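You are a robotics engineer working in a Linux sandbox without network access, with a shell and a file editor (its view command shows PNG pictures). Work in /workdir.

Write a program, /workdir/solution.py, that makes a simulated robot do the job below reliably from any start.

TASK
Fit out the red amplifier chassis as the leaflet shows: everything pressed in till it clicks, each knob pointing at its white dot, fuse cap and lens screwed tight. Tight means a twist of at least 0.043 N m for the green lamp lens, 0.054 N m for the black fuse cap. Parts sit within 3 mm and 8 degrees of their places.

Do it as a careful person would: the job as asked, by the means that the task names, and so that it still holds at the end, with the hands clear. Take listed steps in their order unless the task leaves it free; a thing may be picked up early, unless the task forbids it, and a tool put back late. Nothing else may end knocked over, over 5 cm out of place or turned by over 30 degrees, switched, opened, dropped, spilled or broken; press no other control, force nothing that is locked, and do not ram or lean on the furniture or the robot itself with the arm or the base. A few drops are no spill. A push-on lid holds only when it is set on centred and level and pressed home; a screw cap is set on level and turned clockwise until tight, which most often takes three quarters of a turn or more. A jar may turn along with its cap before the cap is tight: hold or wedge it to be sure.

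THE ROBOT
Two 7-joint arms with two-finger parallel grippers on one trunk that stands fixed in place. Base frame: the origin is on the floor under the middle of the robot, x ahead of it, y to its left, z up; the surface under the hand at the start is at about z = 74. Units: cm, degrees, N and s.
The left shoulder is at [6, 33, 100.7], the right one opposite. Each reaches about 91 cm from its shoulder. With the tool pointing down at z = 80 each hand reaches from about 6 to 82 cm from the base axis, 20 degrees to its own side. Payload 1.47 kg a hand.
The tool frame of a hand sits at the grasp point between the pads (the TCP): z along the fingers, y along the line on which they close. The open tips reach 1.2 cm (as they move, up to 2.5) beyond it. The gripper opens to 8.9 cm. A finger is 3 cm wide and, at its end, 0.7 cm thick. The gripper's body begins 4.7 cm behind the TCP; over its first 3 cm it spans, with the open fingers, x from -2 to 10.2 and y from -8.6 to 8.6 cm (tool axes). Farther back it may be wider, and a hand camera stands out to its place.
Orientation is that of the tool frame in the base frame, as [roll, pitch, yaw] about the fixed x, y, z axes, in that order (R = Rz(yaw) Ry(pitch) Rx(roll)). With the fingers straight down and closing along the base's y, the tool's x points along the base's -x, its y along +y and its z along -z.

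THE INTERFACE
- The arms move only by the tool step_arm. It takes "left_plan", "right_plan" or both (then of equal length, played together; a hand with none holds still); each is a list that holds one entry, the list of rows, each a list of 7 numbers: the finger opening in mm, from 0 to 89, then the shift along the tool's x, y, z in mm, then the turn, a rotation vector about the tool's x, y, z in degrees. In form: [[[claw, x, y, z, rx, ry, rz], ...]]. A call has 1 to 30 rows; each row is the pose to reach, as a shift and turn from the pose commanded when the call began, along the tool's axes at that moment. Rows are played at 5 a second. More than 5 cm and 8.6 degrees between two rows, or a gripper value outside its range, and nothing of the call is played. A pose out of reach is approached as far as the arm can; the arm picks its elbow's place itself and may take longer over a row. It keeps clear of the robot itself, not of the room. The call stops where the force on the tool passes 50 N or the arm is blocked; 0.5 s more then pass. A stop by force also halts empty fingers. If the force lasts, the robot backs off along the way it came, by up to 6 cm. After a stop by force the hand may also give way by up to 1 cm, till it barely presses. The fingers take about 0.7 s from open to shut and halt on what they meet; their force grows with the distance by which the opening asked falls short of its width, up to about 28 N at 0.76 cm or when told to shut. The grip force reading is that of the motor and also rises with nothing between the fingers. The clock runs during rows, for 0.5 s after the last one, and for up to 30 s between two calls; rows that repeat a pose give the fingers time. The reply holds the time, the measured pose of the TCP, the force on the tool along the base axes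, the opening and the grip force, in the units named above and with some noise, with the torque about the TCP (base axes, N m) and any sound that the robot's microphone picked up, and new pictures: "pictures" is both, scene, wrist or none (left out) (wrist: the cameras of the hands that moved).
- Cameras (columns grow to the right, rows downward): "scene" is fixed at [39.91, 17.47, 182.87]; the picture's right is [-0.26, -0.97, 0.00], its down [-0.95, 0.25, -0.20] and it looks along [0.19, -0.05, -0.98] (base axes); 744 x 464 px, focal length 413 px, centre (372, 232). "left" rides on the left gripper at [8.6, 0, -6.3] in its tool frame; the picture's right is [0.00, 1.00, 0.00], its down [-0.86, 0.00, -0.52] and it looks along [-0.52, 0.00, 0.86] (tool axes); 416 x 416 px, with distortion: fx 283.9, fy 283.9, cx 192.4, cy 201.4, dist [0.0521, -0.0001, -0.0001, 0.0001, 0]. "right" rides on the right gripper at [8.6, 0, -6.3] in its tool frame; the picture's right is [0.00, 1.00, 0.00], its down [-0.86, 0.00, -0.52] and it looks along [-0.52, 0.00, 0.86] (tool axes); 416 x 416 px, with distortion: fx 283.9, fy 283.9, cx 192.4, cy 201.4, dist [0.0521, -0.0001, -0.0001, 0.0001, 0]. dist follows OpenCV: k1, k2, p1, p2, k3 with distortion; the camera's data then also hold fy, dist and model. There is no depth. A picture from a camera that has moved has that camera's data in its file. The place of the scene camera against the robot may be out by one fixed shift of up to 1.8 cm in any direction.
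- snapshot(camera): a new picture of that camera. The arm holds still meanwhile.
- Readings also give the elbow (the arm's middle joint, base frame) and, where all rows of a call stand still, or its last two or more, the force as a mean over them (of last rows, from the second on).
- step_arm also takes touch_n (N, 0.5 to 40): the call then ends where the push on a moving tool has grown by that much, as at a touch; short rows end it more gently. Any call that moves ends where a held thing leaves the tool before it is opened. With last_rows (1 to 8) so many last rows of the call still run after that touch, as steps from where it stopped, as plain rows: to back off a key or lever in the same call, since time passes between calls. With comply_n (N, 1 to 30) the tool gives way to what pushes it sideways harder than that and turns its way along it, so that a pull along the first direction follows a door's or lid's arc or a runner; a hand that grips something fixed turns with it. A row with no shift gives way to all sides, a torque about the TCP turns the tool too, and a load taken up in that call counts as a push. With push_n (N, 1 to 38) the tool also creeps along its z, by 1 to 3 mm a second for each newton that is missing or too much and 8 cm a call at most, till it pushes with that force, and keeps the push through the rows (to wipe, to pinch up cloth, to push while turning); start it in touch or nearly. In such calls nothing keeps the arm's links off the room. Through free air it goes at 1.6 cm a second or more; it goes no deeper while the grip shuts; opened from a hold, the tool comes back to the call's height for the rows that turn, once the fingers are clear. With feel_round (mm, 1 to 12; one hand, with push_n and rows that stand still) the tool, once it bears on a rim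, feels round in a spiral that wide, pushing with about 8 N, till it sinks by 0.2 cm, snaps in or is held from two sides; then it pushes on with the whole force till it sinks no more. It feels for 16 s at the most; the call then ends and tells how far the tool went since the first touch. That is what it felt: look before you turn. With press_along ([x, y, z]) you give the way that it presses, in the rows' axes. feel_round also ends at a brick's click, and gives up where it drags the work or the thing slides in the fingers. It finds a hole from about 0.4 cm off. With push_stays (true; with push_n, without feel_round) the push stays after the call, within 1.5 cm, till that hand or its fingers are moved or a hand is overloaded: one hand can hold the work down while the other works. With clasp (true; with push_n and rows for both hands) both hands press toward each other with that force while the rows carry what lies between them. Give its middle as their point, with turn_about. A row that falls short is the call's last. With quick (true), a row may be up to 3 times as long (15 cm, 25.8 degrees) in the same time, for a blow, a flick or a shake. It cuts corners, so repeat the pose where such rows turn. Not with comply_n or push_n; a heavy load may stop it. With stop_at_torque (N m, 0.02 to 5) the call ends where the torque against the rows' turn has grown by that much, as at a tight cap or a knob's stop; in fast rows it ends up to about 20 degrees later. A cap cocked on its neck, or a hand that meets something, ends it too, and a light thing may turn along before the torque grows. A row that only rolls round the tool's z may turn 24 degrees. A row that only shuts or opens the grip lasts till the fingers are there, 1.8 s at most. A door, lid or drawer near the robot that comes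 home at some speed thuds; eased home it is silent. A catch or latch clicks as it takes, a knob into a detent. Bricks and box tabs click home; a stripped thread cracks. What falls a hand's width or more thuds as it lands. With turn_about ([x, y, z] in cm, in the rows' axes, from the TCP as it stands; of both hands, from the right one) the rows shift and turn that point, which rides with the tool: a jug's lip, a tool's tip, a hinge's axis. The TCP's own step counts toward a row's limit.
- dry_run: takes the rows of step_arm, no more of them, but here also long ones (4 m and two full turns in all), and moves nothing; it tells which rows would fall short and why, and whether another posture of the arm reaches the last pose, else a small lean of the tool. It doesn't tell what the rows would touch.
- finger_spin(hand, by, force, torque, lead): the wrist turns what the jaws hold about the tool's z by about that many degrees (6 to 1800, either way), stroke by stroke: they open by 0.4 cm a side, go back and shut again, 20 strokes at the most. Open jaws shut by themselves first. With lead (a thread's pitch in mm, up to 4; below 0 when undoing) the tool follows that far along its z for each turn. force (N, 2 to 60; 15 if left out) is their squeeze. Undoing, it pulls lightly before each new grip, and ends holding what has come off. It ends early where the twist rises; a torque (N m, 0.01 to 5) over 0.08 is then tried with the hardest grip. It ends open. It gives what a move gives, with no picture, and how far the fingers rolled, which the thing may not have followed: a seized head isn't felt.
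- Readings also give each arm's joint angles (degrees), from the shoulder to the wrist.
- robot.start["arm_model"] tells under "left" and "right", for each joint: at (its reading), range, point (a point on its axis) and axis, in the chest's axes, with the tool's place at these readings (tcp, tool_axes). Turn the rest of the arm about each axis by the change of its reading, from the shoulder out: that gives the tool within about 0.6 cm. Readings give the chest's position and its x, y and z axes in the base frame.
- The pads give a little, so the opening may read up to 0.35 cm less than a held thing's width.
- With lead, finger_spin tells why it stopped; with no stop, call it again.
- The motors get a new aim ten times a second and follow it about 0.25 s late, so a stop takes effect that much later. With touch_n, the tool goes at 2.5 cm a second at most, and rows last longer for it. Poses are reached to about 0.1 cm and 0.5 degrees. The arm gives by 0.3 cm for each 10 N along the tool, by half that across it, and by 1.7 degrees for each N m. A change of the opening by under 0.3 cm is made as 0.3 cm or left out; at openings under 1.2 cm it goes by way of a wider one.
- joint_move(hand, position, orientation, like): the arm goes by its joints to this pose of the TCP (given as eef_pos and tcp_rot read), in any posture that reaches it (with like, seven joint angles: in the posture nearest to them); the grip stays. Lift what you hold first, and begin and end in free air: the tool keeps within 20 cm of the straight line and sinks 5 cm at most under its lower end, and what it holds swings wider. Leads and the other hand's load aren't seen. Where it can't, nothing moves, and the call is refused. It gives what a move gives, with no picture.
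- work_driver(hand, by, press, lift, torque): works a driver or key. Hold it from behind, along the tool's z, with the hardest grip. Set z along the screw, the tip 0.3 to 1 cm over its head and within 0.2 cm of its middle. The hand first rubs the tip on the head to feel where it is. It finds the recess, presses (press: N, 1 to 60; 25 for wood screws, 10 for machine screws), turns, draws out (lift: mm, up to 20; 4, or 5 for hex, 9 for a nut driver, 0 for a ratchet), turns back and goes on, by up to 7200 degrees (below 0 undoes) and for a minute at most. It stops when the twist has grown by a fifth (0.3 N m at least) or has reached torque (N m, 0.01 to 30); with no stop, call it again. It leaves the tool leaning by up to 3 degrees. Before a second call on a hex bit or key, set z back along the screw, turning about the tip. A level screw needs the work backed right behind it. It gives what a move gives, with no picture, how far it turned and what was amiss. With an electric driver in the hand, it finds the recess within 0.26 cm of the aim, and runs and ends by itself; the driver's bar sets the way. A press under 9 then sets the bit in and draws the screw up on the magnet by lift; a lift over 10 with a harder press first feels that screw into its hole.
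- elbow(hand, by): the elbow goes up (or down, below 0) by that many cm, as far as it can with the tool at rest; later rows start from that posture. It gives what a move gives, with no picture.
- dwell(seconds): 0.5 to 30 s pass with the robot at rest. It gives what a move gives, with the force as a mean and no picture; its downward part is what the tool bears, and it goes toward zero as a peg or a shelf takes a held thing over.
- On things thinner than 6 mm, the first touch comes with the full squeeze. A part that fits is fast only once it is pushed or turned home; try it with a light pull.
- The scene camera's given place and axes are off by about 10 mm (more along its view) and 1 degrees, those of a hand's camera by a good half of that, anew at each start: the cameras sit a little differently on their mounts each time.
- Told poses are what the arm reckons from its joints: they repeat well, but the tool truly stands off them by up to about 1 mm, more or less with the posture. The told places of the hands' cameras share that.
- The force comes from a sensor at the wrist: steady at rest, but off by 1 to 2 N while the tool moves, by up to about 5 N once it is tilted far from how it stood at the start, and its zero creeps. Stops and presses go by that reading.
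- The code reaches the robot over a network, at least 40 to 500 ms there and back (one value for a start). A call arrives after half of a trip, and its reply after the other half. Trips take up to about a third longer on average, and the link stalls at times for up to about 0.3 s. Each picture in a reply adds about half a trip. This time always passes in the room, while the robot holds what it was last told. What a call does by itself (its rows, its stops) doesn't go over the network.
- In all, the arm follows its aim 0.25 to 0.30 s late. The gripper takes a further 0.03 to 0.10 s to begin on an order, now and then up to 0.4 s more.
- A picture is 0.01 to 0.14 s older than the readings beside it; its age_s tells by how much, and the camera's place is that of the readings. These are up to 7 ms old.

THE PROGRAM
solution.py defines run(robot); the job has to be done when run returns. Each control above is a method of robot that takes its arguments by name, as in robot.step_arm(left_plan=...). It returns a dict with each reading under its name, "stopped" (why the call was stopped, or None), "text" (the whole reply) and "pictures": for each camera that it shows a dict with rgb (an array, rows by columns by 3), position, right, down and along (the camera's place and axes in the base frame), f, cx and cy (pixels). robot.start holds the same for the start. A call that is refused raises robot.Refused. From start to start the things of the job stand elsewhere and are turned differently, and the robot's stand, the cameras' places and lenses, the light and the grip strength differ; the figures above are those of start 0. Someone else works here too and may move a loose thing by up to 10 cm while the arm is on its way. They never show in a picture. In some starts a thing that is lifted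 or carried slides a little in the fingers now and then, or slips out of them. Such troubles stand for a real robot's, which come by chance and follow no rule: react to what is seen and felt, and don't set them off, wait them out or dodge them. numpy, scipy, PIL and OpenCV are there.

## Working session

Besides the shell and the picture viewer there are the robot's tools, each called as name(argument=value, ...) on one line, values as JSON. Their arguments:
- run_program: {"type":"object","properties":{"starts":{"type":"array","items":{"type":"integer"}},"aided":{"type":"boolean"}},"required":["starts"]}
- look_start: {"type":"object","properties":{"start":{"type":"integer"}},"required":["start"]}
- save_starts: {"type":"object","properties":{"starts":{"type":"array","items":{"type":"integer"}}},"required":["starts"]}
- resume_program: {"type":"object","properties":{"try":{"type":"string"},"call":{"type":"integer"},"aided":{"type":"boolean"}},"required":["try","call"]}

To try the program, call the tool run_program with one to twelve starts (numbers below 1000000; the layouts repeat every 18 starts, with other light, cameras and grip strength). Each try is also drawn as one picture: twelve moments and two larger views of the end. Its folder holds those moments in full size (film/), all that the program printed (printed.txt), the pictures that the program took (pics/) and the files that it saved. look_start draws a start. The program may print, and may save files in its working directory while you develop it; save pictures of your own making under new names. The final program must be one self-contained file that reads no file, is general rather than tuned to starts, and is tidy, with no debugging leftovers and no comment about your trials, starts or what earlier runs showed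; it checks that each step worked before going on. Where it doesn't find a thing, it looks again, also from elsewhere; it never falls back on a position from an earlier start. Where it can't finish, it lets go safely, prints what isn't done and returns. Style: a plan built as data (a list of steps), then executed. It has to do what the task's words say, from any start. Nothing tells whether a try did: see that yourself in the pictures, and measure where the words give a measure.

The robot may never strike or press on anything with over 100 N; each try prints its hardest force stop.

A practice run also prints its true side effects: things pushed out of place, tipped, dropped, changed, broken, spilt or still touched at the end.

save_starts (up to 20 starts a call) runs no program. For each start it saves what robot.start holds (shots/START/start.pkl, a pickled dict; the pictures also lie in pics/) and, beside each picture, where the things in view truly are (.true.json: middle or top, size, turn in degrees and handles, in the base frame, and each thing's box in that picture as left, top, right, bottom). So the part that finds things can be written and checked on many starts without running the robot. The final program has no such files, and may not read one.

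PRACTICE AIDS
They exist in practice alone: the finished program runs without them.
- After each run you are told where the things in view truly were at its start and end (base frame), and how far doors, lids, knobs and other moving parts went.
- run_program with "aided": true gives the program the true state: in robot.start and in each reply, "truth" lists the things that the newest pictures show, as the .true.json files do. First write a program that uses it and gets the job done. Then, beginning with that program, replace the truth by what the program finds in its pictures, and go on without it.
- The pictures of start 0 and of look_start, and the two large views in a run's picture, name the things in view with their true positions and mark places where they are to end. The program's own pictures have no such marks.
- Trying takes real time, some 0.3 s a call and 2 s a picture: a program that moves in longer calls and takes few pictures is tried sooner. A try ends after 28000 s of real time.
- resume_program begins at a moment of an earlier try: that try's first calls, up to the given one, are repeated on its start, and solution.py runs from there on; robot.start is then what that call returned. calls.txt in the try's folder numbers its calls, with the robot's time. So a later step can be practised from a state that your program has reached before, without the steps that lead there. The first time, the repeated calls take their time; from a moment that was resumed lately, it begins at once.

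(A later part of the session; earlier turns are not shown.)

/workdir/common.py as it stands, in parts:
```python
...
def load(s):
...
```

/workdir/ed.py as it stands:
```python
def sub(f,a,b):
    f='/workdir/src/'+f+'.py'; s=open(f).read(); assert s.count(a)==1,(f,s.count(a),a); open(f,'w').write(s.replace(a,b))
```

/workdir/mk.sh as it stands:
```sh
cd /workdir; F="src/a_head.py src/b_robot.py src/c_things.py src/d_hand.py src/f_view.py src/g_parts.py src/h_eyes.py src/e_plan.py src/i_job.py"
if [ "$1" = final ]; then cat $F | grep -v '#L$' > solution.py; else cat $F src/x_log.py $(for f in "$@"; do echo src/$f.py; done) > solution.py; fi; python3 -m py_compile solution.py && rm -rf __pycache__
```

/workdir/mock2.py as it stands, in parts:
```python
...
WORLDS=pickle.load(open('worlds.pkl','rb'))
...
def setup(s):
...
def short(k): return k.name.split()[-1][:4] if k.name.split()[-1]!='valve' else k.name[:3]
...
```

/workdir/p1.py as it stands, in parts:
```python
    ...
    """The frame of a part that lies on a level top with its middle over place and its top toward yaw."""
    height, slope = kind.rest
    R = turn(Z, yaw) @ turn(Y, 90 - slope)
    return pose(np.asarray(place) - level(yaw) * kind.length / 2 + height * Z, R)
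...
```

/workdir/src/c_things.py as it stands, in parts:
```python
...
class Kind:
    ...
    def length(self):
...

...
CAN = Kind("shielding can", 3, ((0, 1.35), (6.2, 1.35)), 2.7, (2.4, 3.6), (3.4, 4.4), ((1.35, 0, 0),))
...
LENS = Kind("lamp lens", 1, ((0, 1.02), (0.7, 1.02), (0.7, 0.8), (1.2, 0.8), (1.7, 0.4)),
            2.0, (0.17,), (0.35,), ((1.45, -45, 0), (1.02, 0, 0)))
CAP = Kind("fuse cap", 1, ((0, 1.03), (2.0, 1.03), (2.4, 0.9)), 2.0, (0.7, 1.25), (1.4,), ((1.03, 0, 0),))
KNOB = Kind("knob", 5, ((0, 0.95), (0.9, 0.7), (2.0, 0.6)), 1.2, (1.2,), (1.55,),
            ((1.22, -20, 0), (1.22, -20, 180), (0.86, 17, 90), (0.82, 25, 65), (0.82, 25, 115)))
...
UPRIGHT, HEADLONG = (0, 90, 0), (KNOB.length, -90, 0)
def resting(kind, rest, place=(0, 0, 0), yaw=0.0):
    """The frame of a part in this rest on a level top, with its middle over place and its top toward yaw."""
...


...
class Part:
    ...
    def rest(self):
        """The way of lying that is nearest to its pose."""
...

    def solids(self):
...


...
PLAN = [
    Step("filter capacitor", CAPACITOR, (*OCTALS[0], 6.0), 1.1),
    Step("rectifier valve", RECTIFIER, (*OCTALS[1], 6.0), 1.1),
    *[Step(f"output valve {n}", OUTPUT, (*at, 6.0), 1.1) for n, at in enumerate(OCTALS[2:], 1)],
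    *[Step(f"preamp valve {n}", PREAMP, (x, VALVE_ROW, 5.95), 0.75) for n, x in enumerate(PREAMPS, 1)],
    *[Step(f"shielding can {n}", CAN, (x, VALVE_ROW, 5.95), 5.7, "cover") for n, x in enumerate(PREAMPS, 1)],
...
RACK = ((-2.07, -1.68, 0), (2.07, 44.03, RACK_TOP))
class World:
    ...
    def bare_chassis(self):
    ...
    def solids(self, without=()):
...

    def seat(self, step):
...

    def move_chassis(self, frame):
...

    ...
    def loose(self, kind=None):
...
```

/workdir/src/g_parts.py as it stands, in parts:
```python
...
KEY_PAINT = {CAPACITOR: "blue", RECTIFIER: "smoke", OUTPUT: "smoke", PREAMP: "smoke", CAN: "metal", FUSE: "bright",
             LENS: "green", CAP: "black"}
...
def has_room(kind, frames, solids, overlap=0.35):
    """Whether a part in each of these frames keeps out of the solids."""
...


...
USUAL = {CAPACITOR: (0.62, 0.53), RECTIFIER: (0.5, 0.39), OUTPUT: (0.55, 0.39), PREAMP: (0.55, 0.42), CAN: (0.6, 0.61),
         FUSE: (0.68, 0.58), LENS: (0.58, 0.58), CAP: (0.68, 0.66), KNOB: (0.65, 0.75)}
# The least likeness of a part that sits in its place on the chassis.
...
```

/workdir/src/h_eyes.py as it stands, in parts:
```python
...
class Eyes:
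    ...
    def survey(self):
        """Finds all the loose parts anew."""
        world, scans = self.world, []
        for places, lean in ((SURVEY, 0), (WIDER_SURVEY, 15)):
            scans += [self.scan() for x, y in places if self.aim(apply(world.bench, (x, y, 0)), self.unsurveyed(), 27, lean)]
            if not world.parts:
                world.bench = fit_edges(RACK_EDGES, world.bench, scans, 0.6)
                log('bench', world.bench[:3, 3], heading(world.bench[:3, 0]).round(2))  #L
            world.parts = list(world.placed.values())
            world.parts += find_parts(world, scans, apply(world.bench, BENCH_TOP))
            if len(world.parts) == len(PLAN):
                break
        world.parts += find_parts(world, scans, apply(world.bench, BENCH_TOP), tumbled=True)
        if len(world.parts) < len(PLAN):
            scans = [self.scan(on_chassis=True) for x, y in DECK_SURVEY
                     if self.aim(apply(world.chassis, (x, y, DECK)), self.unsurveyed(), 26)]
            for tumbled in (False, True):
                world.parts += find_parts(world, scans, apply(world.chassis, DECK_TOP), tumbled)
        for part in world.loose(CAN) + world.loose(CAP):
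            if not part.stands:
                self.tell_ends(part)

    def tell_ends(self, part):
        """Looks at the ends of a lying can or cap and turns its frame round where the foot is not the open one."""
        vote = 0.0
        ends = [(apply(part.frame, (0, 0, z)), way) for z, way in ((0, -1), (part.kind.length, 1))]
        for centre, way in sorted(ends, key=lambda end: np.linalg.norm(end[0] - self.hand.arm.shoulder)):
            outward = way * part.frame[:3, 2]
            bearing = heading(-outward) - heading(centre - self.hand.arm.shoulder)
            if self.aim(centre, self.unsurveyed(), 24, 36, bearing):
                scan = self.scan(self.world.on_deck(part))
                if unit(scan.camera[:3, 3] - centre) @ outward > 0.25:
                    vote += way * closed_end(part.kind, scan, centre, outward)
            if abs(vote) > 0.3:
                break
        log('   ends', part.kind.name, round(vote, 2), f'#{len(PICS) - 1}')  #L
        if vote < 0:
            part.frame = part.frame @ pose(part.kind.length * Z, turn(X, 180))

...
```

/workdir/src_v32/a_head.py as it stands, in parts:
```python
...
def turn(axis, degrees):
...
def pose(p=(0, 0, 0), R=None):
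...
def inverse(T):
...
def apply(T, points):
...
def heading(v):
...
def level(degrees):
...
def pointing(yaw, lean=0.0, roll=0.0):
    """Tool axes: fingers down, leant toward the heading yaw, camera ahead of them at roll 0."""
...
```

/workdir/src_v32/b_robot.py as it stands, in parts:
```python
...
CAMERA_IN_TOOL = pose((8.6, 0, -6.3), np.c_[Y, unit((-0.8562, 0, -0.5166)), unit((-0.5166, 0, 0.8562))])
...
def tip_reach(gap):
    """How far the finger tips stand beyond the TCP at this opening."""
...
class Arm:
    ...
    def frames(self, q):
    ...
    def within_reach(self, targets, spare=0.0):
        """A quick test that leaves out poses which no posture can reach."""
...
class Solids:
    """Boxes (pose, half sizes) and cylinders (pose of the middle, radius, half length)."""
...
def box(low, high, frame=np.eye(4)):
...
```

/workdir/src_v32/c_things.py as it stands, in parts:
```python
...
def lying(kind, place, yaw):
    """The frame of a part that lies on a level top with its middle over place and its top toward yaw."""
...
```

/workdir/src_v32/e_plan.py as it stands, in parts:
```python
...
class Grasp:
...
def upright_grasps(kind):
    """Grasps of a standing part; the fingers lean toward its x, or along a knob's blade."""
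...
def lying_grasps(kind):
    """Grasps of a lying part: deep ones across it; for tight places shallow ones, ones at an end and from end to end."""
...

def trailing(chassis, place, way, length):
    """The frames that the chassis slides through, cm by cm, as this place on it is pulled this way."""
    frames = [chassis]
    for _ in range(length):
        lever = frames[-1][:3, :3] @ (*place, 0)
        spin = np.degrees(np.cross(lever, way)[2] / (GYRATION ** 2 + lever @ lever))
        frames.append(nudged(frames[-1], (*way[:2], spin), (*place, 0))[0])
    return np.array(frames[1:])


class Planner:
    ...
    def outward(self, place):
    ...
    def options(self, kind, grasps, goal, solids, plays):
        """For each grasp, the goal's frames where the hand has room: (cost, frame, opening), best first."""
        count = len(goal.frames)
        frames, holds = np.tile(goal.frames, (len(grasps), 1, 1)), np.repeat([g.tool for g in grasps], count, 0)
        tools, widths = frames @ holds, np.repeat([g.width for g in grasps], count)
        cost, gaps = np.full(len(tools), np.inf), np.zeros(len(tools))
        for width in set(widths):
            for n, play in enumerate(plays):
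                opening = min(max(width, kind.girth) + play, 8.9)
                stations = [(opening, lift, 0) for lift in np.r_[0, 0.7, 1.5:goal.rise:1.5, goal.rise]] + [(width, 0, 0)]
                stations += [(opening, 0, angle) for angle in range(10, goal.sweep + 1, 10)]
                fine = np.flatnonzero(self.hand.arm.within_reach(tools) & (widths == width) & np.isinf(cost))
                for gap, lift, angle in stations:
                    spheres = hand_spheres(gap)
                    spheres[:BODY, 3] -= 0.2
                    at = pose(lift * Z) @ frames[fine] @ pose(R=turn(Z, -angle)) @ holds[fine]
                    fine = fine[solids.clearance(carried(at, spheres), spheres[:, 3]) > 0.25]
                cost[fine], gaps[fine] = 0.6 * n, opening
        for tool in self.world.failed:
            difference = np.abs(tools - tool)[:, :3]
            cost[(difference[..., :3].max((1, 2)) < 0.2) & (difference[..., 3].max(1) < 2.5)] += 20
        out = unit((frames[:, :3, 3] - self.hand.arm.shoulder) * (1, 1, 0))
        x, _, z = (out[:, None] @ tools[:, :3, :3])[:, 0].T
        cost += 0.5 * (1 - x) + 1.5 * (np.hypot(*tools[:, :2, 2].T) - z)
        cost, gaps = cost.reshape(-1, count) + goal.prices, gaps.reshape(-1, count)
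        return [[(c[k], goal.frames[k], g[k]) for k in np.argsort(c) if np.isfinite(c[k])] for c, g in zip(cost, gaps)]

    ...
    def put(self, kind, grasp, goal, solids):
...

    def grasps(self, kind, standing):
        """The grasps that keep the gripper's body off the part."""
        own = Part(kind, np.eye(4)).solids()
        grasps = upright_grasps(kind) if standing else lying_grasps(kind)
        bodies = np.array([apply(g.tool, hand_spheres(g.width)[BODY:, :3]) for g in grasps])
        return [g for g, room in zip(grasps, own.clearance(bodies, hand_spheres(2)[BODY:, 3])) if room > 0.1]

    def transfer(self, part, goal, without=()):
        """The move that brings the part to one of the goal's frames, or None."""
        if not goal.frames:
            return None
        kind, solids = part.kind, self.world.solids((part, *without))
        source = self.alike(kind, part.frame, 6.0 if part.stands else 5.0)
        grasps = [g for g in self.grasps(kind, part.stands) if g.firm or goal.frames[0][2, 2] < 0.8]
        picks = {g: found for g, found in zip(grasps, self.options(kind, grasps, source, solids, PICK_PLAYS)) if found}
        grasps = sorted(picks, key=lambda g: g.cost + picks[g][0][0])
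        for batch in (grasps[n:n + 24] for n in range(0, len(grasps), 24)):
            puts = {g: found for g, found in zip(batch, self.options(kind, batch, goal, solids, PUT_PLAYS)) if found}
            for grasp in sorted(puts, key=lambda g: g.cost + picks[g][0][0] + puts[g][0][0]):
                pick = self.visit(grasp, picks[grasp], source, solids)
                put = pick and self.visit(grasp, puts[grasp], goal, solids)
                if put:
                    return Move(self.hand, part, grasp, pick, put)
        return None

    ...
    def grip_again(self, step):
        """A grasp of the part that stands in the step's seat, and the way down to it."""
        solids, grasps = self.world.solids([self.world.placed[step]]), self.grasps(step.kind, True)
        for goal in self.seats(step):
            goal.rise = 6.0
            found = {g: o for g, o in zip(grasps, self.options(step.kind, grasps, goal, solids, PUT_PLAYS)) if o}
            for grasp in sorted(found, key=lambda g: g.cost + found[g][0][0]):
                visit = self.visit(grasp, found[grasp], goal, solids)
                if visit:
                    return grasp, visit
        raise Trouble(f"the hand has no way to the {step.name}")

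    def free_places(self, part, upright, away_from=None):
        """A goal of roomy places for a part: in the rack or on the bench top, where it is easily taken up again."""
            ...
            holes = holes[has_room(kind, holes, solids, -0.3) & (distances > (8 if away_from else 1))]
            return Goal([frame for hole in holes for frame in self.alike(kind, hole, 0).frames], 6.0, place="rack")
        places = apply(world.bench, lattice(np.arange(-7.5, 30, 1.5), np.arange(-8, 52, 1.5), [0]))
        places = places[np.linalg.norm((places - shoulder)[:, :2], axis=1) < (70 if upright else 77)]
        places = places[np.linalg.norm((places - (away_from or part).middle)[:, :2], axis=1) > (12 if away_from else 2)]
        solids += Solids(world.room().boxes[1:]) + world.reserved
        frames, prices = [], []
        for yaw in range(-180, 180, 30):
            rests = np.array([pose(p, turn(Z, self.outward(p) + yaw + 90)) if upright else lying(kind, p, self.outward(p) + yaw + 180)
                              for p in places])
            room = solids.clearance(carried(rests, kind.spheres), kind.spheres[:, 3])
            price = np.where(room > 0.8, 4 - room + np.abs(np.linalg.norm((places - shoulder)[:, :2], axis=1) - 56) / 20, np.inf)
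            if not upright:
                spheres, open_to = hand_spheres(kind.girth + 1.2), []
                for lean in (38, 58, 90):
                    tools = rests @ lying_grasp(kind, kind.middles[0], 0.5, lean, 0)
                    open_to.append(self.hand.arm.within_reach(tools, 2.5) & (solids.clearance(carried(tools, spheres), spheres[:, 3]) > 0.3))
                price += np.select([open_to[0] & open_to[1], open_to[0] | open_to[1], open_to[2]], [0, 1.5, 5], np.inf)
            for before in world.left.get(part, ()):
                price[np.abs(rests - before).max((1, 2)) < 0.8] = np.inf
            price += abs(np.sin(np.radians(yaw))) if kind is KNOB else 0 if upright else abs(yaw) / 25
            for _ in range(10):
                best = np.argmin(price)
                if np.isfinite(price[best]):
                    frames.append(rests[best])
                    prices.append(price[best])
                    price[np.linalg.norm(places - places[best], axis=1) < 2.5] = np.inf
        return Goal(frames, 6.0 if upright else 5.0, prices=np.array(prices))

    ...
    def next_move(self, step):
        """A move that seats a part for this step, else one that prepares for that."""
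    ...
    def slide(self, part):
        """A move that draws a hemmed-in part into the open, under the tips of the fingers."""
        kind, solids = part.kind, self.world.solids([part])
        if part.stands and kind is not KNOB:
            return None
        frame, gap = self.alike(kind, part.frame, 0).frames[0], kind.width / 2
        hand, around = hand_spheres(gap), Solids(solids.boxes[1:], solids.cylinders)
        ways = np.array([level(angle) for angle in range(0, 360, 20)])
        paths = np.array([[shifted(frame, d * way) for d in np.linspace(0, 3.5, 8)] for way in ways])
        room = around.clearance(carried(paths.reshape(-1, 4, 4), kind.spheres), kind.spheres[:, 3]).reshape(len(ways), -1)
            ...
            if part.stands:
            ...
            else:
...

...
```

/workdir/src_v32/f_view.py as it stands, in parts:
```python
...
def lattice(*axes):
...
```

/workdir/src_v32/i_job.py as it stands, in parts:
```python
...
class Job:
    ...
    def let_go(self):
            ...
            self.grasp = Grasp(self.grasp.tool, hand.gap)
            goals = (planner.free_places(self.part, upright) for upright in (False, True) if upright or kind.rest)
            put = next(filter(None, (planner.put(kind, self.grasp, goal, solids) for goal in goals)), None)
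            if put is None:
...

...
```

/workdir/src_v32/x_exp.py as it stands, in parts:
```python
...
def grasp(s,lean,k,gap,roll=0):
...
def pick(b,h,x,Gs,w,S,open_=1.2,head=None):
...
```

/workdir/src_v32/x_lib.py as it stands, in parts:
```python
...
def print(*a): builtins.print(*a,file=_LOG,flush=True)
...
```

```bash
cd /workdir && cat > p2.py <<'E'
from ed import sub
sub('g_parts','LENS: (0.58, 0.58)','LENS: (0.54, 0.56)')
sub('h_eyes','''        for part in world.loose(CAN) + world.loose(CAP):
            if not part.stands:
                self.tell_ends(part)
''','''        for part in world.loose():
            if part.kind is CAP or (part.kind is CAN and not part.stands):
                self.tell_ends(part)
''')
sub('h_eyes','''"""Looks at the ends of a lying can or cap and''','''"""Looks at the ends of a can or cap and''')
sub('h_eyes','''        ends = [(apply(part.frame, (0, 0, z)), way) for z, way in ((0, -1), (part.kind.length, 1))]
''','''        ends = [(apply(part.frame, (0, 0, z)), way) for z, way in ((0, -1), (part.kind.length, 1))][int(part.stands):]
''')
sub('h_eyes','''            bearing = heading(-outward) - heading(centre - self.hand.arm.shoulder)
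''','''            bearing = 0 if part.stands else heading(-outward) - heading(centre - self.hand.arm.shoulder)
''')
sub('e_plan','''    height, slope = kind.rest
''','''    height, slope, _ = kind.rests[0]
''')
sub('e_plan','''def trailing(''','''# Where the small parts are pinched after a fall: middle of the line between the pads, its heading, its length.
PINCHES = {LENS: [((0, 0, 0.35), 90, 2.04)], CAP: [((0, 0, 1.2), 90, 2.06)],
           KNOB: [((0, 0.27, 1.55), 90, 3.07)] + [((0, 0, 0.35), across, 1.9) for across in (0, 25, -25)]}
SAFE_TILT = {LENS: 35, CAP: 20, KNOB: 24}       # from which they fall back on their feet


def pinches(part):
    """Grasps of a small part that does not stand, by the end of the pads or a corner, from all round."""
    out = []
    for centre, across, width in PINCHES[part.kind]:
        if part.kind is not KNOB or abs(part.frame[2, :3] @ level(across)) < 0.2:
            for angle, corner, roll in lattice(range(0, 360, 10), (-1.15, 0, 1.15), (0, 180)):
                tool = pose(centre, pointing(across - 90, angle, roll)) @ pose((corner, 0, 0.4 - tip_reach(width)))
                out.append(Grasp(tool, width, abs(corner) / 2, False))
    return out


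def trailing(''')
sub('e_plan','''    def grasps(self, kind, standing):
        """The grasps that keep the gripper's body off the part."""
        own = Part(kind, np.eye(4)).solids()
        grasps = upright_grasps(kind) if standing else lying_grasps(kind)
''','''    def grasps(self, kind, part=None):
        """The grasps of this part, or of a standing one of its kind, that keep the gripper's body off it."""
        own = Part(kind, np.eye(4)).solids()
        grasps = upright_grasps(kind) if not part or part.stands else pinches(part) if kind in PINCHES else lying_grasps(kind)
''')
sub('e_plan','''    def transfer(self, part, goal, without=()):
        """The move that brings the part to one of the goal's frames, or None."""
''','''    def transfer(self, part, goal, without=()):
        """The move that brings the part to one of the goal's frames, or None. A pinched part is stood up aslant."""
''')
sub('e_plan','''        grasps = [g for g in self.grasps(kind, part.stands) if g.firm or goal.frames[0][2, 2] < 0.8]
''','''        grasps, upright = self.grasps(kind, part), goal.frames[0][2, 2] > 0.8
        if upright and kind in PINCHES and not part.stands and goal.place == "bench":
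            way = level(heading(-source.frames[0][2]))
            slant = pose(way + 0.2 * Z, turn(np.cross(Z, way), SAFE_TILT[kind])) @ pose(-way)
            source.frames = [frame @ inverse(slant) for frame in source.frames]
            grasps = [Grasp(slant @ g.tool, g.width, g.cost) for g in grasps]
        grasps = [g for g in grasps if g.firm or not upright]
''')
sub('e_plan','self.grasps(step.kind, True)\n        for goal','self.grasps(step.kind)\n        for goal')
sub('e_plan','self.grasps(step.kind, True)','self.grasps(step.kind)')
sub('e_plan','''            rests = np.array([pose(p, turn(Z, self.outward(p) + yaw + 90)) if upright else lying(kind, p, self.outward(p) + yaw + 180)
                              for p in places])
''','''            rest, facing = (UPRIGHT, 90) if upright else (part.rest, 180)
            rests = np.array([resting(kind, rest, p, self.outward(p) + yaw + facing) for p in places])
''')
sub('e_plan','''            if not upright:
                spheres''','''            if not upright and kind not in PINCHES:
                spheres''')
sub('e_plan','''            price += abs(np.sin(np.radians(yaw))) if kind is KNOB else 0 if upright else abs(yaw) / 25
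''','''            price += abs(np.sin(np.radians(yaw))) * (kind is KNOB) if upright else abs(yaw) / 25
''')
sub('e_plan','''        if part.stands and kind is not KNOB:
            return None
''','''        if not (kind is KNOB if part.stands else kind.middles):
            return None
''')
sub('c_things','2.0, (0.17,), (0.35,), ((1.45','2.0, (0.17,), (), ((1.45')
sub('c_things','(1.4,), ((1.03, 0, 0),))','(), ((1.03, 0, 0),))')
sub('c_things','1.2, (1.2,), (1.55,),','1.2, (1.2,), (),')
sub('i_job','''            goals = (planner.free_places(self.part, upright) for upright in (False, True) if upright or kind.rest)
''','''            goals = (planner.free_places(self.part, upright) for upright in (kind in PINCHES, kind not in PINCHES))
''')
# camera over the bench top
sub('e_plan','''                fine = np.flatnonzero(self.hand.arm.within_reach(tools) & (widths == width) & np.isinf(cost))
''','''                fine = np.flatnonzero(usable & (widths == width) & np.isinf(cost))
''')
sub('e_plan','''        for width in set(widths):
''','''        usable = self.hand.arm.within_reach(tools) & ((tools @ CAMERA_IN_TOOL)[:, 2, 3] > self.world.bench[2, 3] + 2)
        for width in set(widths):
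''')
E
python3 p2.py && sh mk.sh && cat mock2.py w1.py w7.py
```

```text
from common import *
for f in ('d_hand','e_plan'): exec(compile(open(f'/workdir/src/{f}.py').read(),f'/workdir/src/{f}.py','exec'))
from multiprocessing import Pool
WORLDS=pickle.load(open('worlds.pkl','rb'))
class R: pass
def setup(s):
    r=R(); r.start=pickle.load(open(f'shots/{s}/start.pkl','rb')); rd=dict(r.start)
    h,o=Hand(r,'left',rd),Hand(r,'right',rd); h.other,o.other=o,h
    T=pose((22,-30,108),pointing(20)); q,ok=o.arm.solve(o.arm.seeds(T),T,60); rd['right_joint angles']=q[ok][np.argmin(np.abs(q[ok]-o.joints).sum(1))]; o.rest=o.joints
    B,C,P=WORLDS[s]; W=World(B.copy(),C.copy()); W.parts=[Part(KINDS[k],f.copy(),ft) for k,f,ft in P]
    return h,W,Planner(h,W),rd
def gtag(m):
    g=m.grasp; t=np.degrees(np.arcsin(m.pick.frame[2,1]))
    return ('E' if g.width!=m.part.kind.width else f"{np.degrees(np.arccos(min(1,-g.tool[2,2]))):.0f}"+('' if g.firm else 'w'))+(f't{t:.0f}' if abs(t)>3 else '')
def short(k): return k.name.split()[-1][:4] if k.name.split()[-1]!='valve' else k.name[:3]
def one(s):
    h,W,PL,rd=setup(s); out=[f'L{s}:']; t0=time.time()
    for _ in range(5):
        lim=PL.reach_limits(); pulls=[] if lim is None else PL.pulls(lim)
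        if not pulls: out.append('' if lim is None else 'STILLFAR'); break
        W.reserved=Solids([box(*CHASSIS,f) for _,fs in pulls for f in fs])
        for _ in range(8):
            try: m=PL.clearing_move()
            except Trouble: out.append('!NOCLEAR'); break
            if not m: break
            m.part.frame=m.put.frame; out.append(f'[{short(m.part.kind)}{gtag(m)}>{m.put.goal.place[:2]}]')
        hd,fs=pulls[0]; g=PL.handle_grip(hd)
        out.append(f'PULL{len(pulls)}({hd[0][0]}/{hd[1]},{g and round(np.degrees(np.arccos(min(1,-g.tool[2,2]))))},{(fs[-1]-W.chassis)[:2,3].round(1)},{heading(fs[-1][:3,0]):.0f})'); W.move_chassis(fs[-1])
    W.reserved=Solids(); pickle.dump((W.bench,W.chassis),open(f'/tmp/ch{s}.pkl','wb'))
    for step in PLAN:
        o=short(step.kind)
        for n in range(5):
            try: m=PL.next_move(step)
            except Trouble as e:
                p=W.loose(step.kind)[0]; o+=f'!FAIL{apply(inverse(W.bench),p.middle)[:2].round(0)}{"s" if p.stands else "l"}'; p.frame=W.seat(step); p.fitted=True; break
            W.left.setdefault(m.part,[]).append(m.part.frame); m.part.frame=m.put.frame; rd['left_joint angles']=m.put.q
            if m.put.goal.place=='seat': m.part.fitted=True; o+=f'{gtag(m)}'+(f'/{m.put.goal.sweep}' if step.torque else ''); break
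            o+=f'[{"" if m.part.kind is step.kind else short(m.part.kind)}{gtag(m)}>{m.put.goal.place[:2]}{"s" if m.part.stands else "l"}]'
        else:
            p=W.loose(step.kind)[0]; o+=f'!LOOP{apply(inverse(W.bench),p.middle)[:2].round(0)}'; p.frame=W.seat(step); p.fitted=True
        out.append(o)
    return ' '.join(out)+f' ({time.time()-t0:.0f}s)'
if __name__=='__main__':
    for o in Pool(2).imap(one,[int(a) for a in sys.argv[1:]] or sorted(WORLDS)): print(o,flush=True)
from mock2 import *
exec(open('src/h_eyes.py').read())
def mk(run,i,s):
    e=loadrun(run)[i]; r=R(); r.start=pickle.load(open(f'shots/{s}/start.pkl','rb')); rd=dict(r.start)
    h,o=Hand(r,'left',rd),Hand(r,'right',rd); h.other,o.other=o,h
    T=pose((22,-30,108),pointing(20)); q,ok=o.arm.solve(o.arm.seeds(T),T,60); rd['right_joint angles']=q[ok][np.argmin(np.abs(q[ok]-o.joints).sum(1))]; o.rest=o.joints
    W=World(*e['world'][:2]); W.parts=[Part(KINDS[k],f,ft) for k,f,ft in e['world'][2]]; return h,W,e,rd
if __name__=='__main__':
  for run,i in (('026_start14',64),('026_start14',85),('026_start14',128),('026_start12',82),('026_start12',84),('026_start11',67)):
    h,W,e,rd=mk(run,i,0); T=e['pose']; S=np.r_[h.arm.seeds(T),np.random.default_rng(0).uniform(h.arm.low,h.arm.high,(300,7))]
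    q,ok=h.arm.solve(S,T,80); q=q[ok]; c=h.arm.spheres(q)[0]; gap=W.bench[1,3]+57.1-(c[...,1]+ARM_SPHERES[:,4]); 
    print(run,i,T[:3,3],T[:3,2],T[:3,0],'wall',(W.bench[1,3]+57.1).round(1),'best gap',gap.min(1).max().round(1),'sphere',gap[np.argmax(gap.min(1))].argmin(),q[np.argmax(gap.min(1))].round(0))
from w1 import *
h,W,e,rd=mk('030_start56',136,2)
PL=Planner(h,W); t=time.time(); m=PL.next_move(PLAN[0]); print(m.hand.side,gtag(m),m.pick.q.round(0),m.put.q.round(0),m.put.frame[:3,3],time.time()-t)
o=h.other; print(o.route(m.pick.q,[W.solids()]))
```

```bash
cd /workdir && nproc && cat > mock3.py <<'E'
from mock2 import *
def tum(a):
    s,seed=a; h,W,PL,rd=setup(s); rng=np.random.default_rng(seed*100+s); t0=time.time()
    if os.path.exists(f'/tmp/ch{s}.pkl'): W.move_chassis(pickle.load(open(f'/tmp/ch{s}.pkl','rb'))[1])
    kind=(KNOB,KNOB,KNOB,LENS,CAP)[seed%5]; step=next(st for st in PLAN if st.kind is kind)
    for st in PLAN[:PLAN.index(step)]:
        p=W.loose(st.kind)[0]; p.frame=W.seat(st); p.fitted=True
    part=W.loose(kind)[0]
    if kind is KNOB:
        for st,p in zip(PLAN[-5:-1],W.loose(kind)[1:]): p.frame=W.seat(st); p.fitted=True
        step=PLAN[-1]
    rests=list(kind.rests)+([(kind.length,-90,0)] if kind is not LENS else []); rest=rests[rng.integers(len(rests))]
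    base=part.frame[:3,3].copy()
    while True:
        f=resting(kind,rest,base+np.r_[rng.normal(0,4,2),0],rng.uniform(0,360)); b=apply(inverse(W.bench),f[:3,3])
        if b[0]>-10.5 and -12.5<b[1]<55 and has_room(kind,f[None],sum((p.solids() for p in W.parts if p is not part),W.bare_chassis()+Solids([box(*RACK,W.bench)])),0)[0]: break
    part.frame=f; o=f'L{s} {kind.name} {rest[1:]} at {b[:2].round(0)} yaw {heading(f[:3,2]):.0f}: '
    for n in range(6):
        try: m=PL.next_move(step)
        except Trouble: o+='!FAIL'; break
        lean=lambda T:round(np.degrees(np.arccos(min(1,-T[2,2]))))
        W.left.setdefault(m.part,[]).append(m.part.frame); m.part.frame=m.put.frame
        o+=f'[{m.hand.side[0]} {"" if m.part is part else short(m.part.kind)} w{m.grasp.width} {lean(m.pick.tool)}>{lean(m.put.tool)} {m.put.goal.place[:2]}{"s" if m.part.stands else "l"}]'
        if m.put.goal.place=='seat': break
    else: o+='!LOOP'
    return o+f' ({time.time()-t0:.0f}s)'
if __name__=='__main__':
    for o in Pool(2).imap(tum,[(s,s+k) for k in (0,2) for s in sorted(WORLDS)]): print(o,flush=True)
E
export OMP_NUM_THREADS=1; python3 mock2.py | cut -c1-420; python3 mock3.py
```

```text
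2
L0:  capa40 rec45 out12 out58 pre52t8 pre[45wt-25>bel]45 pre[Et8>bel]45 can52 can[90t-8>bel]45 can[90>bel]45 fuse0 lens18/60 cap40/60 knob0 knob0 knob0 knob0 knob0 (16s)
L1:  capa[120>bel]52t-8 rec45 out0 out0 pre38t-8 pre[90w>bel]38t-8 pre[Et-8>bel]45t-8 can30 can45t-8 can[90w>bel]45t8 fuse8 lens18/30 cap22/40 knob18 knob15 knob12 knob12 knob15 (15s)
L2: [out72wt-8>be] [pre90w>be] [pre45>ra] PULL3(-2.3/0,14,[-4.4  5.8],86) PULL2(13.7/90,0,[-3.1  3. ],92) PULL1(-2.3/0,0,[-0.5  2.3],87) PULL1(-2.3/0,0,[-0.9 -2.4],91)  capa[can90>bes][pre45>ras][120>bel]72t-8 rec0 out0 out45 pre12 pre8 pre45 can12 can8 can[120t-8>bes]8 fuse18 lens18/20 cap22/20 knob30 knob22 knob18 knob15 knob15 (39s)
L3:  capa50 rec8 out8 out[90>bel]45 pre64 pre45 pre[90w>bel]45 can45 can45 can[64wt-16>bel]45 fuse0 lens15/60 cap8/60 knob8 knob8 knob0 knob0 knob0 (12s)
L4:  capa72t-8 rec[72wt25>bel]45 out18 out12 pre45 pre[64wt16>bel]45 pre[can90>bes][can0>bes][135wt-25>bel]45 can8 can45 can45 fuse12 lens15/60 cap15/60 knob0 knob0 knob0 knob0 knob8 (19s)
L5:  capa18 rec[90t8>bel]45 out8 out64 pre64 pre52t8 pre[105>bel]45 can0 can[120>bel]52 can[120t-8>bel]52 fuse0 lens50/60 cap8/60 knob0 knob0 knob0 knob15 knob0 (15s)
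L6:  capa[90w>bel]45 rec30 out22 out15 pre8 pre64 pre[90>bel]45 can52 can45t8 can[105t-8>bes]12 fuse15 lens15/60 cap18/60 knob0 knob0 knob0 knob0 knob0 (11s)
L7: [cap0>be] [capa45>ra] PULL1(-2.3/90,0,[-5.6  1.2],80)  capa0 rec8 out52 out72 pre38 pre[E>bel]30 pre[E>bel]45 can30 can[90w>bel]30t-16 can[105t-16>bes]8 fuse18 lens18/30 cap22/40 knob26 knob22 knob18 knob15 knob15 (18s)
L8:  capa45t-16 rec30 out18 out12 pre64 pre[90>bel]45 pre[90wt16>bel]45 can8 can72 can52 fuse12 lens15/60 cap15/60 knob0 knob0 knob0 knob0 knob0 (12s)
L9:  capa26 rec[105>bel]52 out40 out26 pre64t8 pre[90wt16>bel]45 pre[90>bel]45 can12 can45t-8 can[Et-25>bel]45 fuse30 lens26/60 cap40/60 knob0 knob0 knob0 knob8 knob15 (13s)
L10:  capa52t25 rec40 out26 out[105t8>bel]58t8 pre45 pre64 pre[105>bel]45 can45 can64t-8 can[105>bes]18 fuse15 lens15/60 cap18/60 knob0 knob0 knob0 knob8 knob8 (11s)
L11:  capa40 rec18 out12 out8 pre8 pre8 pre45 can45 can45t-16 can[90w>bel]45 fuse8 lens15/60 cap8/60 knob0 knob0 knob0 knob0 knob0 (9s)
L12:  capa64 rec72 out15 out12 pre15 pre45t-8 pre[90>bel]45 can52 can52 can[90wt-8>bel]45 fuse8 lens15/60 cap8/60 knob0 knob0 knob8 knob0 knob0 (11s)
L13:  capa45 rec45 out8 out[105>bel]45 pre52 pre52 pre[52wt-25>bel]45 can52t-8 can72 can[Et-33>bel]45 fuse0 lens15/60 cap8/60 knob0 knob0 knob0 knob0 knob0 (14s)
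L14:  capa[90t-16>bel]45 rec12 out8 out0 pre64 pre64 pre[105t-8>bel]45 can72t-33 can[90>bel]45 can[90w>bel]45 fuse0 lens15/60 cap8/60 knob0 knob0 knob0 knob0 knob0 (17s)
L15:  capa[72t16>bel]45 rec12 out8 out8 pre72 pre[45wt-25>bel]45 pre[45wt16>bel]45 can8 can[105>bel]45 can[90w>bel]45 fuse0 lens15/60 cap40/60 knob0 knob0 knob0 knob0 knob0 (19s)
L16: [rec52>ra] [can72>be] [out58t16>ra] PULL1(-2.3/90,7,[-6.7  0.6],87)  capa64t-8 rec8 out0 out8 pre8 pre30 pre[E>bel]45 can12 can[72t16>bes]8 can72t8 fuse18 lens18/30 cap22/40 knob26 knob22 knob18 knob18 knob15 (15s)
L17:  capa22 rec45 out15 out12 pre8 pre45 pre[105t8>bel]45 can45 can[105t-8>bel]45 can[105t-16>bes]8 fuse8 lens15/60 cap8/60 knob0 knob0 knob0 knob0 knob0 (12s)
L102: [preE>sl] [pre90>be] PULL3(-2.3/0,14,[-4.4  5.8],86) PULL2(13.7/90,0,[-3.1  3. ],92) PULL1(-2.3/90,0,[-1.9  0.2],90)  capa[can90>bes][pre45>ras][120>bel]72t-8 rec8 out0 out45 pre8 pre8 pre45 can12 can8 can[120t-8>bes]8 fuse18 lens15/20 cap22/20 knob26 knob22 knob18 knob15 knob15 (40s)multiprocessing.pool.RemoteTraceback: 
"""
Traceback (most recent call last):
  File "/workdir/mock3.py", line 19, in tum
    try: m=PL.next_move(step)
           ~~~~~~~~~~~~^^^^^^
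  File "/workdir/src/e_plan.py", line 277, in next_move
    move = self.first_move((self.transfer(part, goal) for goal in self.seats(step) for part in parts),
  File "/workdir/src/e_plan.py", line 286, in first_move
    return next((move for moves in choices for move in moves if move), None)
  File "/workdir/src/e_plan.py", line 286, in <genexpr>
    return next((move for moves in choices for move in moves if move), None)
                                                       ^^^^^
  File "/workdir/src/e_plan.py", line 277, in <genexpr>
    move = self.first_move((self.transfer(part, goal) for goal in self.seats(step) for part in parts),
                            ~~~~~~~~~~~~~^^^^^^^^^^^^
  File "/workdir/src/e_plan.py", line 202, in transfer
    picks = {g: found for g, found in zip(grasps, self.options(kind, grasps, source, solids, PICK_PLAYS)) if found}
                                                  ~~~~~~~~~~~~^^^^^^^^^^^^^^^^^^^^^^^^^^^^^^^^^^^^^^^^^^
  File "/workdir/src/e_plan.py", line 145, in options
    tools, widths = frames @ holds, np.repeat([g.width for g in grasps], count)
                    ~~~~~~~^~~~~~~
ValueError: matmul: Input operand 1 has a mismatch in its core dimension 0, with gufunc signature (n?,k),(k,m?)->(n?,m?) (size 0 is different from 4)
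"""

The above exception was the direct cause of the following exception:

Traceback (most recent call last):
  File "/workdir/mock3.py", line 28, in <module>
    for o in Pool(2).imap(tum,[(s,s+k) for k in (0,2) for s in sorted(WORLDS)]): print(o,flush=True)
             ~~~~~~~~~~~~^^^^^^^^^^^^^^^^^^^^^^^^^^^^^^^^^^^^^^^^^^^^^^^^^^^^^^
ValueError: matmul: Input operand 1 has a mismatch in its core dimension 0, with gufunc signature (n?,k),(k,m?)->(n?,m?) (size 0 is different from 4)
```

```bash
cd /workdir && python3 - <<'E'
from ed import sub
sub('e_plan','''        grasps = [g for g in grasps if g.firm or not upright]
''','''        grasps = [g for g in grasps if g.firm or not upright]
        if not grasps:
            return None
''')
E
export OMP_NUM_THREADS=1; python3 mock3.py
```

```text
L0 knob (-90, 0) at [-9. 10.] yaw 6: !FAIL (4s)
L1 knob (-20, 180) at [-9. 26.] yaw -47: [l  w3.07 0>86 bes][l  w1.2 15>15 ses] (1s)
L2 knob (-20, 180) at [-6. 34.] yaw -31: [l  w3.07 0>0 bel][l  w3.07 80>6 bes][l  w1.2 15>15 ses] (1s)
L3 lamp lens (-45, 0) at [-8. -3.] yaw 99: [l  w2.04 5>5 bel][l  w2.04 15>15 bel][l  w2.04 15>15 bel][l  w2.04 15>15 bel][l  w2.04 15>15 bel][l  w2.04 15>15 bel]!LOOP (7s)
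L4 fuse cap (-90, 0) at [-9. -3.] yaw 11: [l  w2.06 0>90 bel][l  w2.06 0>70 bes][l  w2.0 15>15 ses] (2s)
L5 knob (25, 115) at [-10.  18.] yaw 28: [l  w1.9 5>46 bes][l  w1.2 0>0 ses] (1s)
L6 knob (25, 115) at [-4. 12.] yaw 120: !FAIL (1s)
L7 knob (-20, 180) at [-9. 16.] yaw -79: [l  w3.07 0>86 bes][l  w1.2 15>15 ses] (1s)
L8 lamp lens (0, 0) at [-5.  5.] yaw 119: [l  w2.04 40>15 bes][l  w2.0 15>15 ses] (1s)
L9 fuse cap (0, 0) at [-3. -4.] yaw -141: [l  w2.06 10>60 bes][l  w2.0 40>40 ses] (1s)
L10 knob (25, 115) at [-6.  7.] yaw -7: [l  w1.9 5>46 bes][l  w1.2 8>8 ses] (0s)
L11 knob (-90, 0) at [-6. 17.] yaw -122: [l  w3.07 0>70 bel][l  w3.07 0>86 bes][l  w1.2 0>0 ses] (2s)
L12 knob (-20, 0) at [-6.  9.] yaw 105: [l  w3.07 60>26 bes][l  w1.2 0>0 ses] (1s)
L13 lamp lens (0, 0) at [-8.  1.] yaw -73: [l  w2.04 0>55 bes][l  w2.0 15>15 ses] (1s)
L14 fuse cap (0, 0) at [  1. -10.] yaw -15: [l  w2.06 25>90 bes][l  w2.0 8>8 ses] (1s)
L15 knob (-20, 0) at [-8.  9.] yaw -142: [l  w3.07 0>86 bes][l  w1.2 0>0 ses] (1s)
L16 knob (-20, 180) at [-10.  24.] yaw 127: [l  w3.07 80>6 bes][l  w1.2 0>0 bes][l  w1.2 15>15 ses] (1s)
L17 knob (-20, 0) at [-6. 21.] yaw -1: [l  w3.07 0>86 bes][l  w1.2 0>0 ses] (0s)
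L102 knob (-20, 180) at [-10.   4.] yaw 107: [l  w3.07 60>26 bes][l  w1.2 15>15 ses] (1s)
L0 knob (-20, 0) at [-3.  9.] yaw -170: [l  w3.07 80>6 bes][l  w1.2 0>0 ses] (1s)
L1 lamp lens (-45, 0) at [-8. -5.] yaw 35: [l  w2.04 5>5 bel][l  w2.04 15>85 bes][l  w2.0 18>18 ses] (2s)
L2 fuse cap (-90, 0) at [-10.  -9.] yaw 72: [l  w2.06 80>10 bel][l  w2.06 20>50 bes][l  w2.0 22>22 ses] (3s)
L3 knob (-20, 180) at [-7. 13.] yaw -63: [l  w3.07 0>86 bes][l  w1.2 0>0 ses] (0s)
L4 knob (-20, 180) at [-9. 13.] yaw 89: [l  w3.07 0>86 bes][l  w1.2 0>0 ses] (0s)
L5 knob (-20, 180) at [-9. 20.] yaw 50: [l  w3.07 0>86 bes][l  w1.2 0>0 ses] (1s)
L6 lamp lens (-45, 0) at [-10.  -4.] yaw 158: [l  w2.04 105>5 bes][l  w2.0 15>15 ses] (1s)
L7 fuse cap (0, 0) at [ 6. -5.] yaw 64: [l  w2.06 13>10 bel][l  w2.06 20>50 bes][l  w2.0 22>22 ses] (2s)
L8 knob (17, 90) at [-9. 34.] yaw -6: [l  w1.9 7>56 bes][l  w1.2 0>0 ses] (0s)
L9 knob (25, 65) at [-3. 31.] yaw -89: !FAIL (1s)
L10 knob (-20, 0) at [-8.  9.] yaw 72: [l  w3.07 0>86 bes][l  w1.2 8>8 ses] (0s)
L11 lamp lens (0, 0) at [-7.  3.] yaw -111: [l  w2.04 0>55 bes][l  w2.0 15>15 ses] (1s)
L12 fuse cap (-90, 0) at [-8. -6.] yaw 58: [l  w2.06 90>0 bel][l  w2.06 20>50 bes][l  w2.0 8>8 ses] (3s)
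L13 knob (-90, 0) at [ 8. 33.] yaw -15: !FAIL (4s)
L14 knob (25, 115) at [-6.  6.] yaw -137: [l  w1.9 25>16 bes][l  w1.2 0>0 ses] (1s)
L15 knob (-20, 0) at [-9.  9.] yaw 119: [l  w3.07 80>6 bes][l  w1.2 0>0 ses] (1s)
L16 lamp lens (0, 0) at [-8.  1.] yaw -47: [l cap w2.0 0>0 bes][l  w2.04 0>55 bes][l  w2.0 18>18 ses] (3s)
L17 fuse cap (-90, 0) at [-10.  -8.] yaw 57: [l  w2.06 90>0 bel][l  w2.06 20>50 bes][l  w2.0 8>8 ses] (2s)
L102 fuse cap (0, 0) at [ -2. -10.] yaw -124: [l  w2.06 31>30 bel][l  w2.06 0>70 bes][l  w2.0 22>22 ses] (3s)
```

```bash
cd /workdir && python3 - <<'E'
from ed import sub
sub('c_things','((1.45, -45, 0), (1.02, 0, 0))','((1.02, 0, 0),)')
sub('c_things','''UPRIGHT, HEADLONG = (0, 90, 0), (KNOB.length, -90, 0)
''','''UPRIGHT = (0, 90, 0)
HEADLONG = {KNOB: [(KNOB.length, -90, 0)], LENS: [(1.45, -45, 0)]}      # further rests, which only a fall leads to
''')
sub('g_parts','''    if kind is KNOB:
        paint, height, rests = ("cream", 0.9, [*kind.rests, HEADLONG]) if tumbled else ("bright", kind.length, [UPRIGHT])
    else:
        paint, height, rests = KEY_PAINT[kind], min(kind.rests[0][0], kind.width / 2), kind.rests
''','''    paint, height, rests = KEY_PAINT[kind], kind.rests[0][0], [*kind.rests, *HEADLONG.get(kind, ())]
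    if kind is KNOB and not tumbled:
        paint, height, rests = "bright", kind.length, [UPRIGHT]
''')
sub('g_parts','''LENS: "green", CAP: "black"}''','''LENS: "green", CAP: "black", KNOB: "cream"}''')
sub('e_plan','LENS: 35,','LENS: 42,')
sub('e_plan','''                out.append(Grasp(tool, width, abs(corner) / 2, False))
''','''                out.append(Grasp(tool, width, abs(corner) / 2 + 4 * (1 + (part.frame @ tool)[2, 2]), False))
''')
sub('e_plan','''            grasps = [Grasp(slant @ g.tool, g.width, g.cost) for g in grasps]
''','''            grasps = [Grasp(slant @ g.tool, g.width, g.cost + 4 * (1 + (slant @ g.tool)[2, 2])) for g in grasps]
''')
E
sed -i 's/rests=list(kind.rests)+(\[(kind.length,-90,0)\] if kind is not LENS else \[\])/rests=list(kind.rests)+([(kind.length,-90,0)] if kind is not LENS else HEADLONG[LENS])/' mock3.py
export OMP_NUM_THREADS=1; python3 mock3.py; python3 w13.py | grep -v "knob"
```

```text
L0 knob (-90, 0) at [-9. 10.] yaw 6: !FAIL (3s)
L1 knob (-20, 180) at [-9. 26.] yaw -47: [l  w3.07 10>76 bes][l  w1.2 8>8 bes][l  w1.2 0>0 bes][l  w1.2 8>8 ses] (2s)
L2 knob (-20, 180) at [-6. 34.] yaw -31: [l  w3.07 0>0 bel][l  w3.07 60>26 bes][l  w1.2 15>15 ses] (1s)
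L3 lamp lens (0, 0) at [-8. -3.] yaw 99: [l  w2.04 20>28 bes][l  w2.0 15>15 ses] (1s)
L4 fuse cap (-90, 0) at [-9. -3.] yaw 11: [l  w2.06 0>90 bel][l  w2.06 10>60 bes][l  w2.0 15>15 ses] (2s)
L5 knob (25, 115) at [-10.  18.] yaw 28: [l  w1.9 25>16 bes][l  w1.2 0>0 ses] (1s)
L6 knob (25, 115) at [-4. 12.] yaw 120: !FAIL (1s)
L7 knob (-20, 180) at [-9. 16.] yaw -79: [l  w3.07 10>76 bes][l  w1.2 15>15 ses] (1s)
L8 lamp lens (-45, 0) at [-5.  6.] yaw 119: [l  w2.04 45>0 bel][l  w2.04 20>28 bes][l  w2.0 15>15 ses] (2s)
L9 fuse cap (0, 0) at [-3. -4.] yaw -141: [l  w2.06 10>60 bes][l  w2.0 40>40 ses] (1s)
L10 knob (25, 115) at [-6.  7.] yaw -7: [l  w1.9 5>36 bes][l  w1.2 8>8 ses] (0s)
L11 knob (-90, 0) at [-6. 17.] yaw -122: [l  w3.07 0>70 bel][l  w3.07 10>76 bes][l  w1.2 0>0 ses] (2s)
L12 knob (-20, 0) at [-6.  9.] yaw 105: [l  w3.07 50>36 bes][l  w1.2 0>0 ses] (0s)
L13 lamp lens (-45, 0) at [-8.  0.] yaw -73: [l  w2.04 15>30 bel][l  w2.04 20>28 bes][l  w2.0 15>15 ses] (2s)
L14 fuse cap (0, 0) at [  1. -10.] yaw -15: [l  w2.06 25>90 bes][l  w2.0 8>8 ses] (1s)
L15 knob (-20, 0) at [-8.  9.] yaw -142: [l  w3.07 50>36 bes][l  w1.2 0>0 ses] (1s)
L16 knob (-20, 180) at [-10.  24.] yaw 127: [l  w3.07 50>36 bes][l  w1.2 0>0 bes][l  w1.2 15>15 ses] (1s)
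L17 knob (-20, 0) at [-6. 21.] yaw -1: [l  w3.07 10>76 bes][l  w1.2 0>0 ses] (0s)
L102 knob (-20, 180) at [-10.   4.] yaw 107: [l  w3.07 60>26 bes][l  w1.2 15>15 ses] (0s)
L0 knob (-20, 0) at [-3.  9.] yaw -170: [l  w3.07 50>36 bes][l  w1.2 0>0 ses] (1s)
L1 lamp lens (0, 0) at [-8. -6.] yaw 35: [l  w2.04 20>28 bes][l  w2.0 18>18 ses] (1s)
L2 fuse cap (-90, 0) at [-10.  -9.] yaw 72: [l  w2.06 10>80 bel][l  w2.06 10>60 bes][l  w2.0 22>22 ses] (2s)
L3 knob (-20, 180) at [-7. 13.] yaw -63: [l  w3.07 10>76 bes][l  w1.2 0>0 ses] (1s)
L4 knob (-20, 180) at [-9. 13.] yaw 89: [l  w3.07 60>26 bes][l  w1.2 0>0 ses] (0s)
L5 knob (-20, 180) at [-9. 20.] yaw 50: [l  w3.07 10>76 bes][l  w1.2 0>0 ses] (1s)
L6 lamp lens (0, 0) at [-10.  -4.] yaw 158: [l  w2.04 20>28 bes][l  w2.0 15>15 ses] (1s)
L7 fuse cap (0, 0) at [ 6. -5.] yaw 64: [l  w2.06 13>10 bel][l  w2.06 20>50 bes][l  w2.0 22>22 ses] (2s)
L8 knob (17, 90) at [-9. 34.] yaw -6: [l  w1.9 3>46 bes][l  w1.2 0>0 ses] (1s)
L9 knob (25, 65) at [-3. 31.] yaw -89: !FAIL (1s)
L10 knob (-20, 0) at [-8.  9.] yaw 72: [l  w3.07 10>76 bes][l  w1.2 8>8 ses] (0s)
L11 lamp lens (-45, 0) at [-7.  2.] yaw -111: [l  w2.04 25>20 bel][l  w2.04 20>28 bes][l  w2.0 15>15 ses] (2s)
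L12 fuse cap (-90, 0) at [-8. -6.] yaw 58: [l  w2.06 80>10 bel][l  w2.06 20>50 bes][l  w2.0 8>8 ses] (2s)
L13 knob (-90, 0) at [ 8. 33.] yaw -15: !FAIL (3s)
L14 knob (25, 115) at [-6.  6.] yaw -137: [l  w1.9 25>16 bes][l  w1.2 0>0 ses] (1s)
L15 knob (-20, 0) at [-9.  9.] yaw 119: [l  w3.07 50>36 bes][l  w1.2 0>0 ses] (1s)
L16 lamp lens (-45, 0) at [-8.  0.] yaw -47: [l cap w2.0 0>0 bes][l  w2.04 15>78 bes][l  w2.0 18>18 ses] (3s)
L17 fuse cap (-90, 0) at [-10.  -8.] yaw 57: [l  w2.06 0>90 bel][l  w2.06 20>50 bes][l  w2.0 8>8 ses] (2s)
L102 fuse cap (0, 0) at [ -2. -10.] yaw -124: [l  w2.06 31>30 bel][l  w2.06 20>50 bes][l  w2.0 22>22 ses] (2s)
031_start72 False 14 12.1
    fuse cap 1.05 [62.43 30.02 75.06] 90 -27.0 None
    lamp lens 0.82 [62.31 24.86 74.88] 0 0.0 None
031_start72 True 4 1.7
031_start77 False 15 11.5
    fuse cap 1.1 [ 45.96 -15.64  75.09] 90 -139.0 None
    lamp lens 0.98 [ 55.17 -13.11  74.91] 0 0.0 None
031_start77 True 3 1.6
031_start86 False 14 9.1
    fuse cap 1.0 [ 47.12 -13.77  75.17] 0 0.0 None
    lamp lens 0.95 [55.88 -9.1  74.81] 135 -88.0 None
031_start86 True 3 1.5
031_start75 False 16 10.8
    lamp lens 0.99 [56.97 48.08 75.11] 90 -11.0 None
    fuse cap 0.76 [61.74 33.85 75.29] 0 0.0 None
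031_start75 True 2 1.5
```

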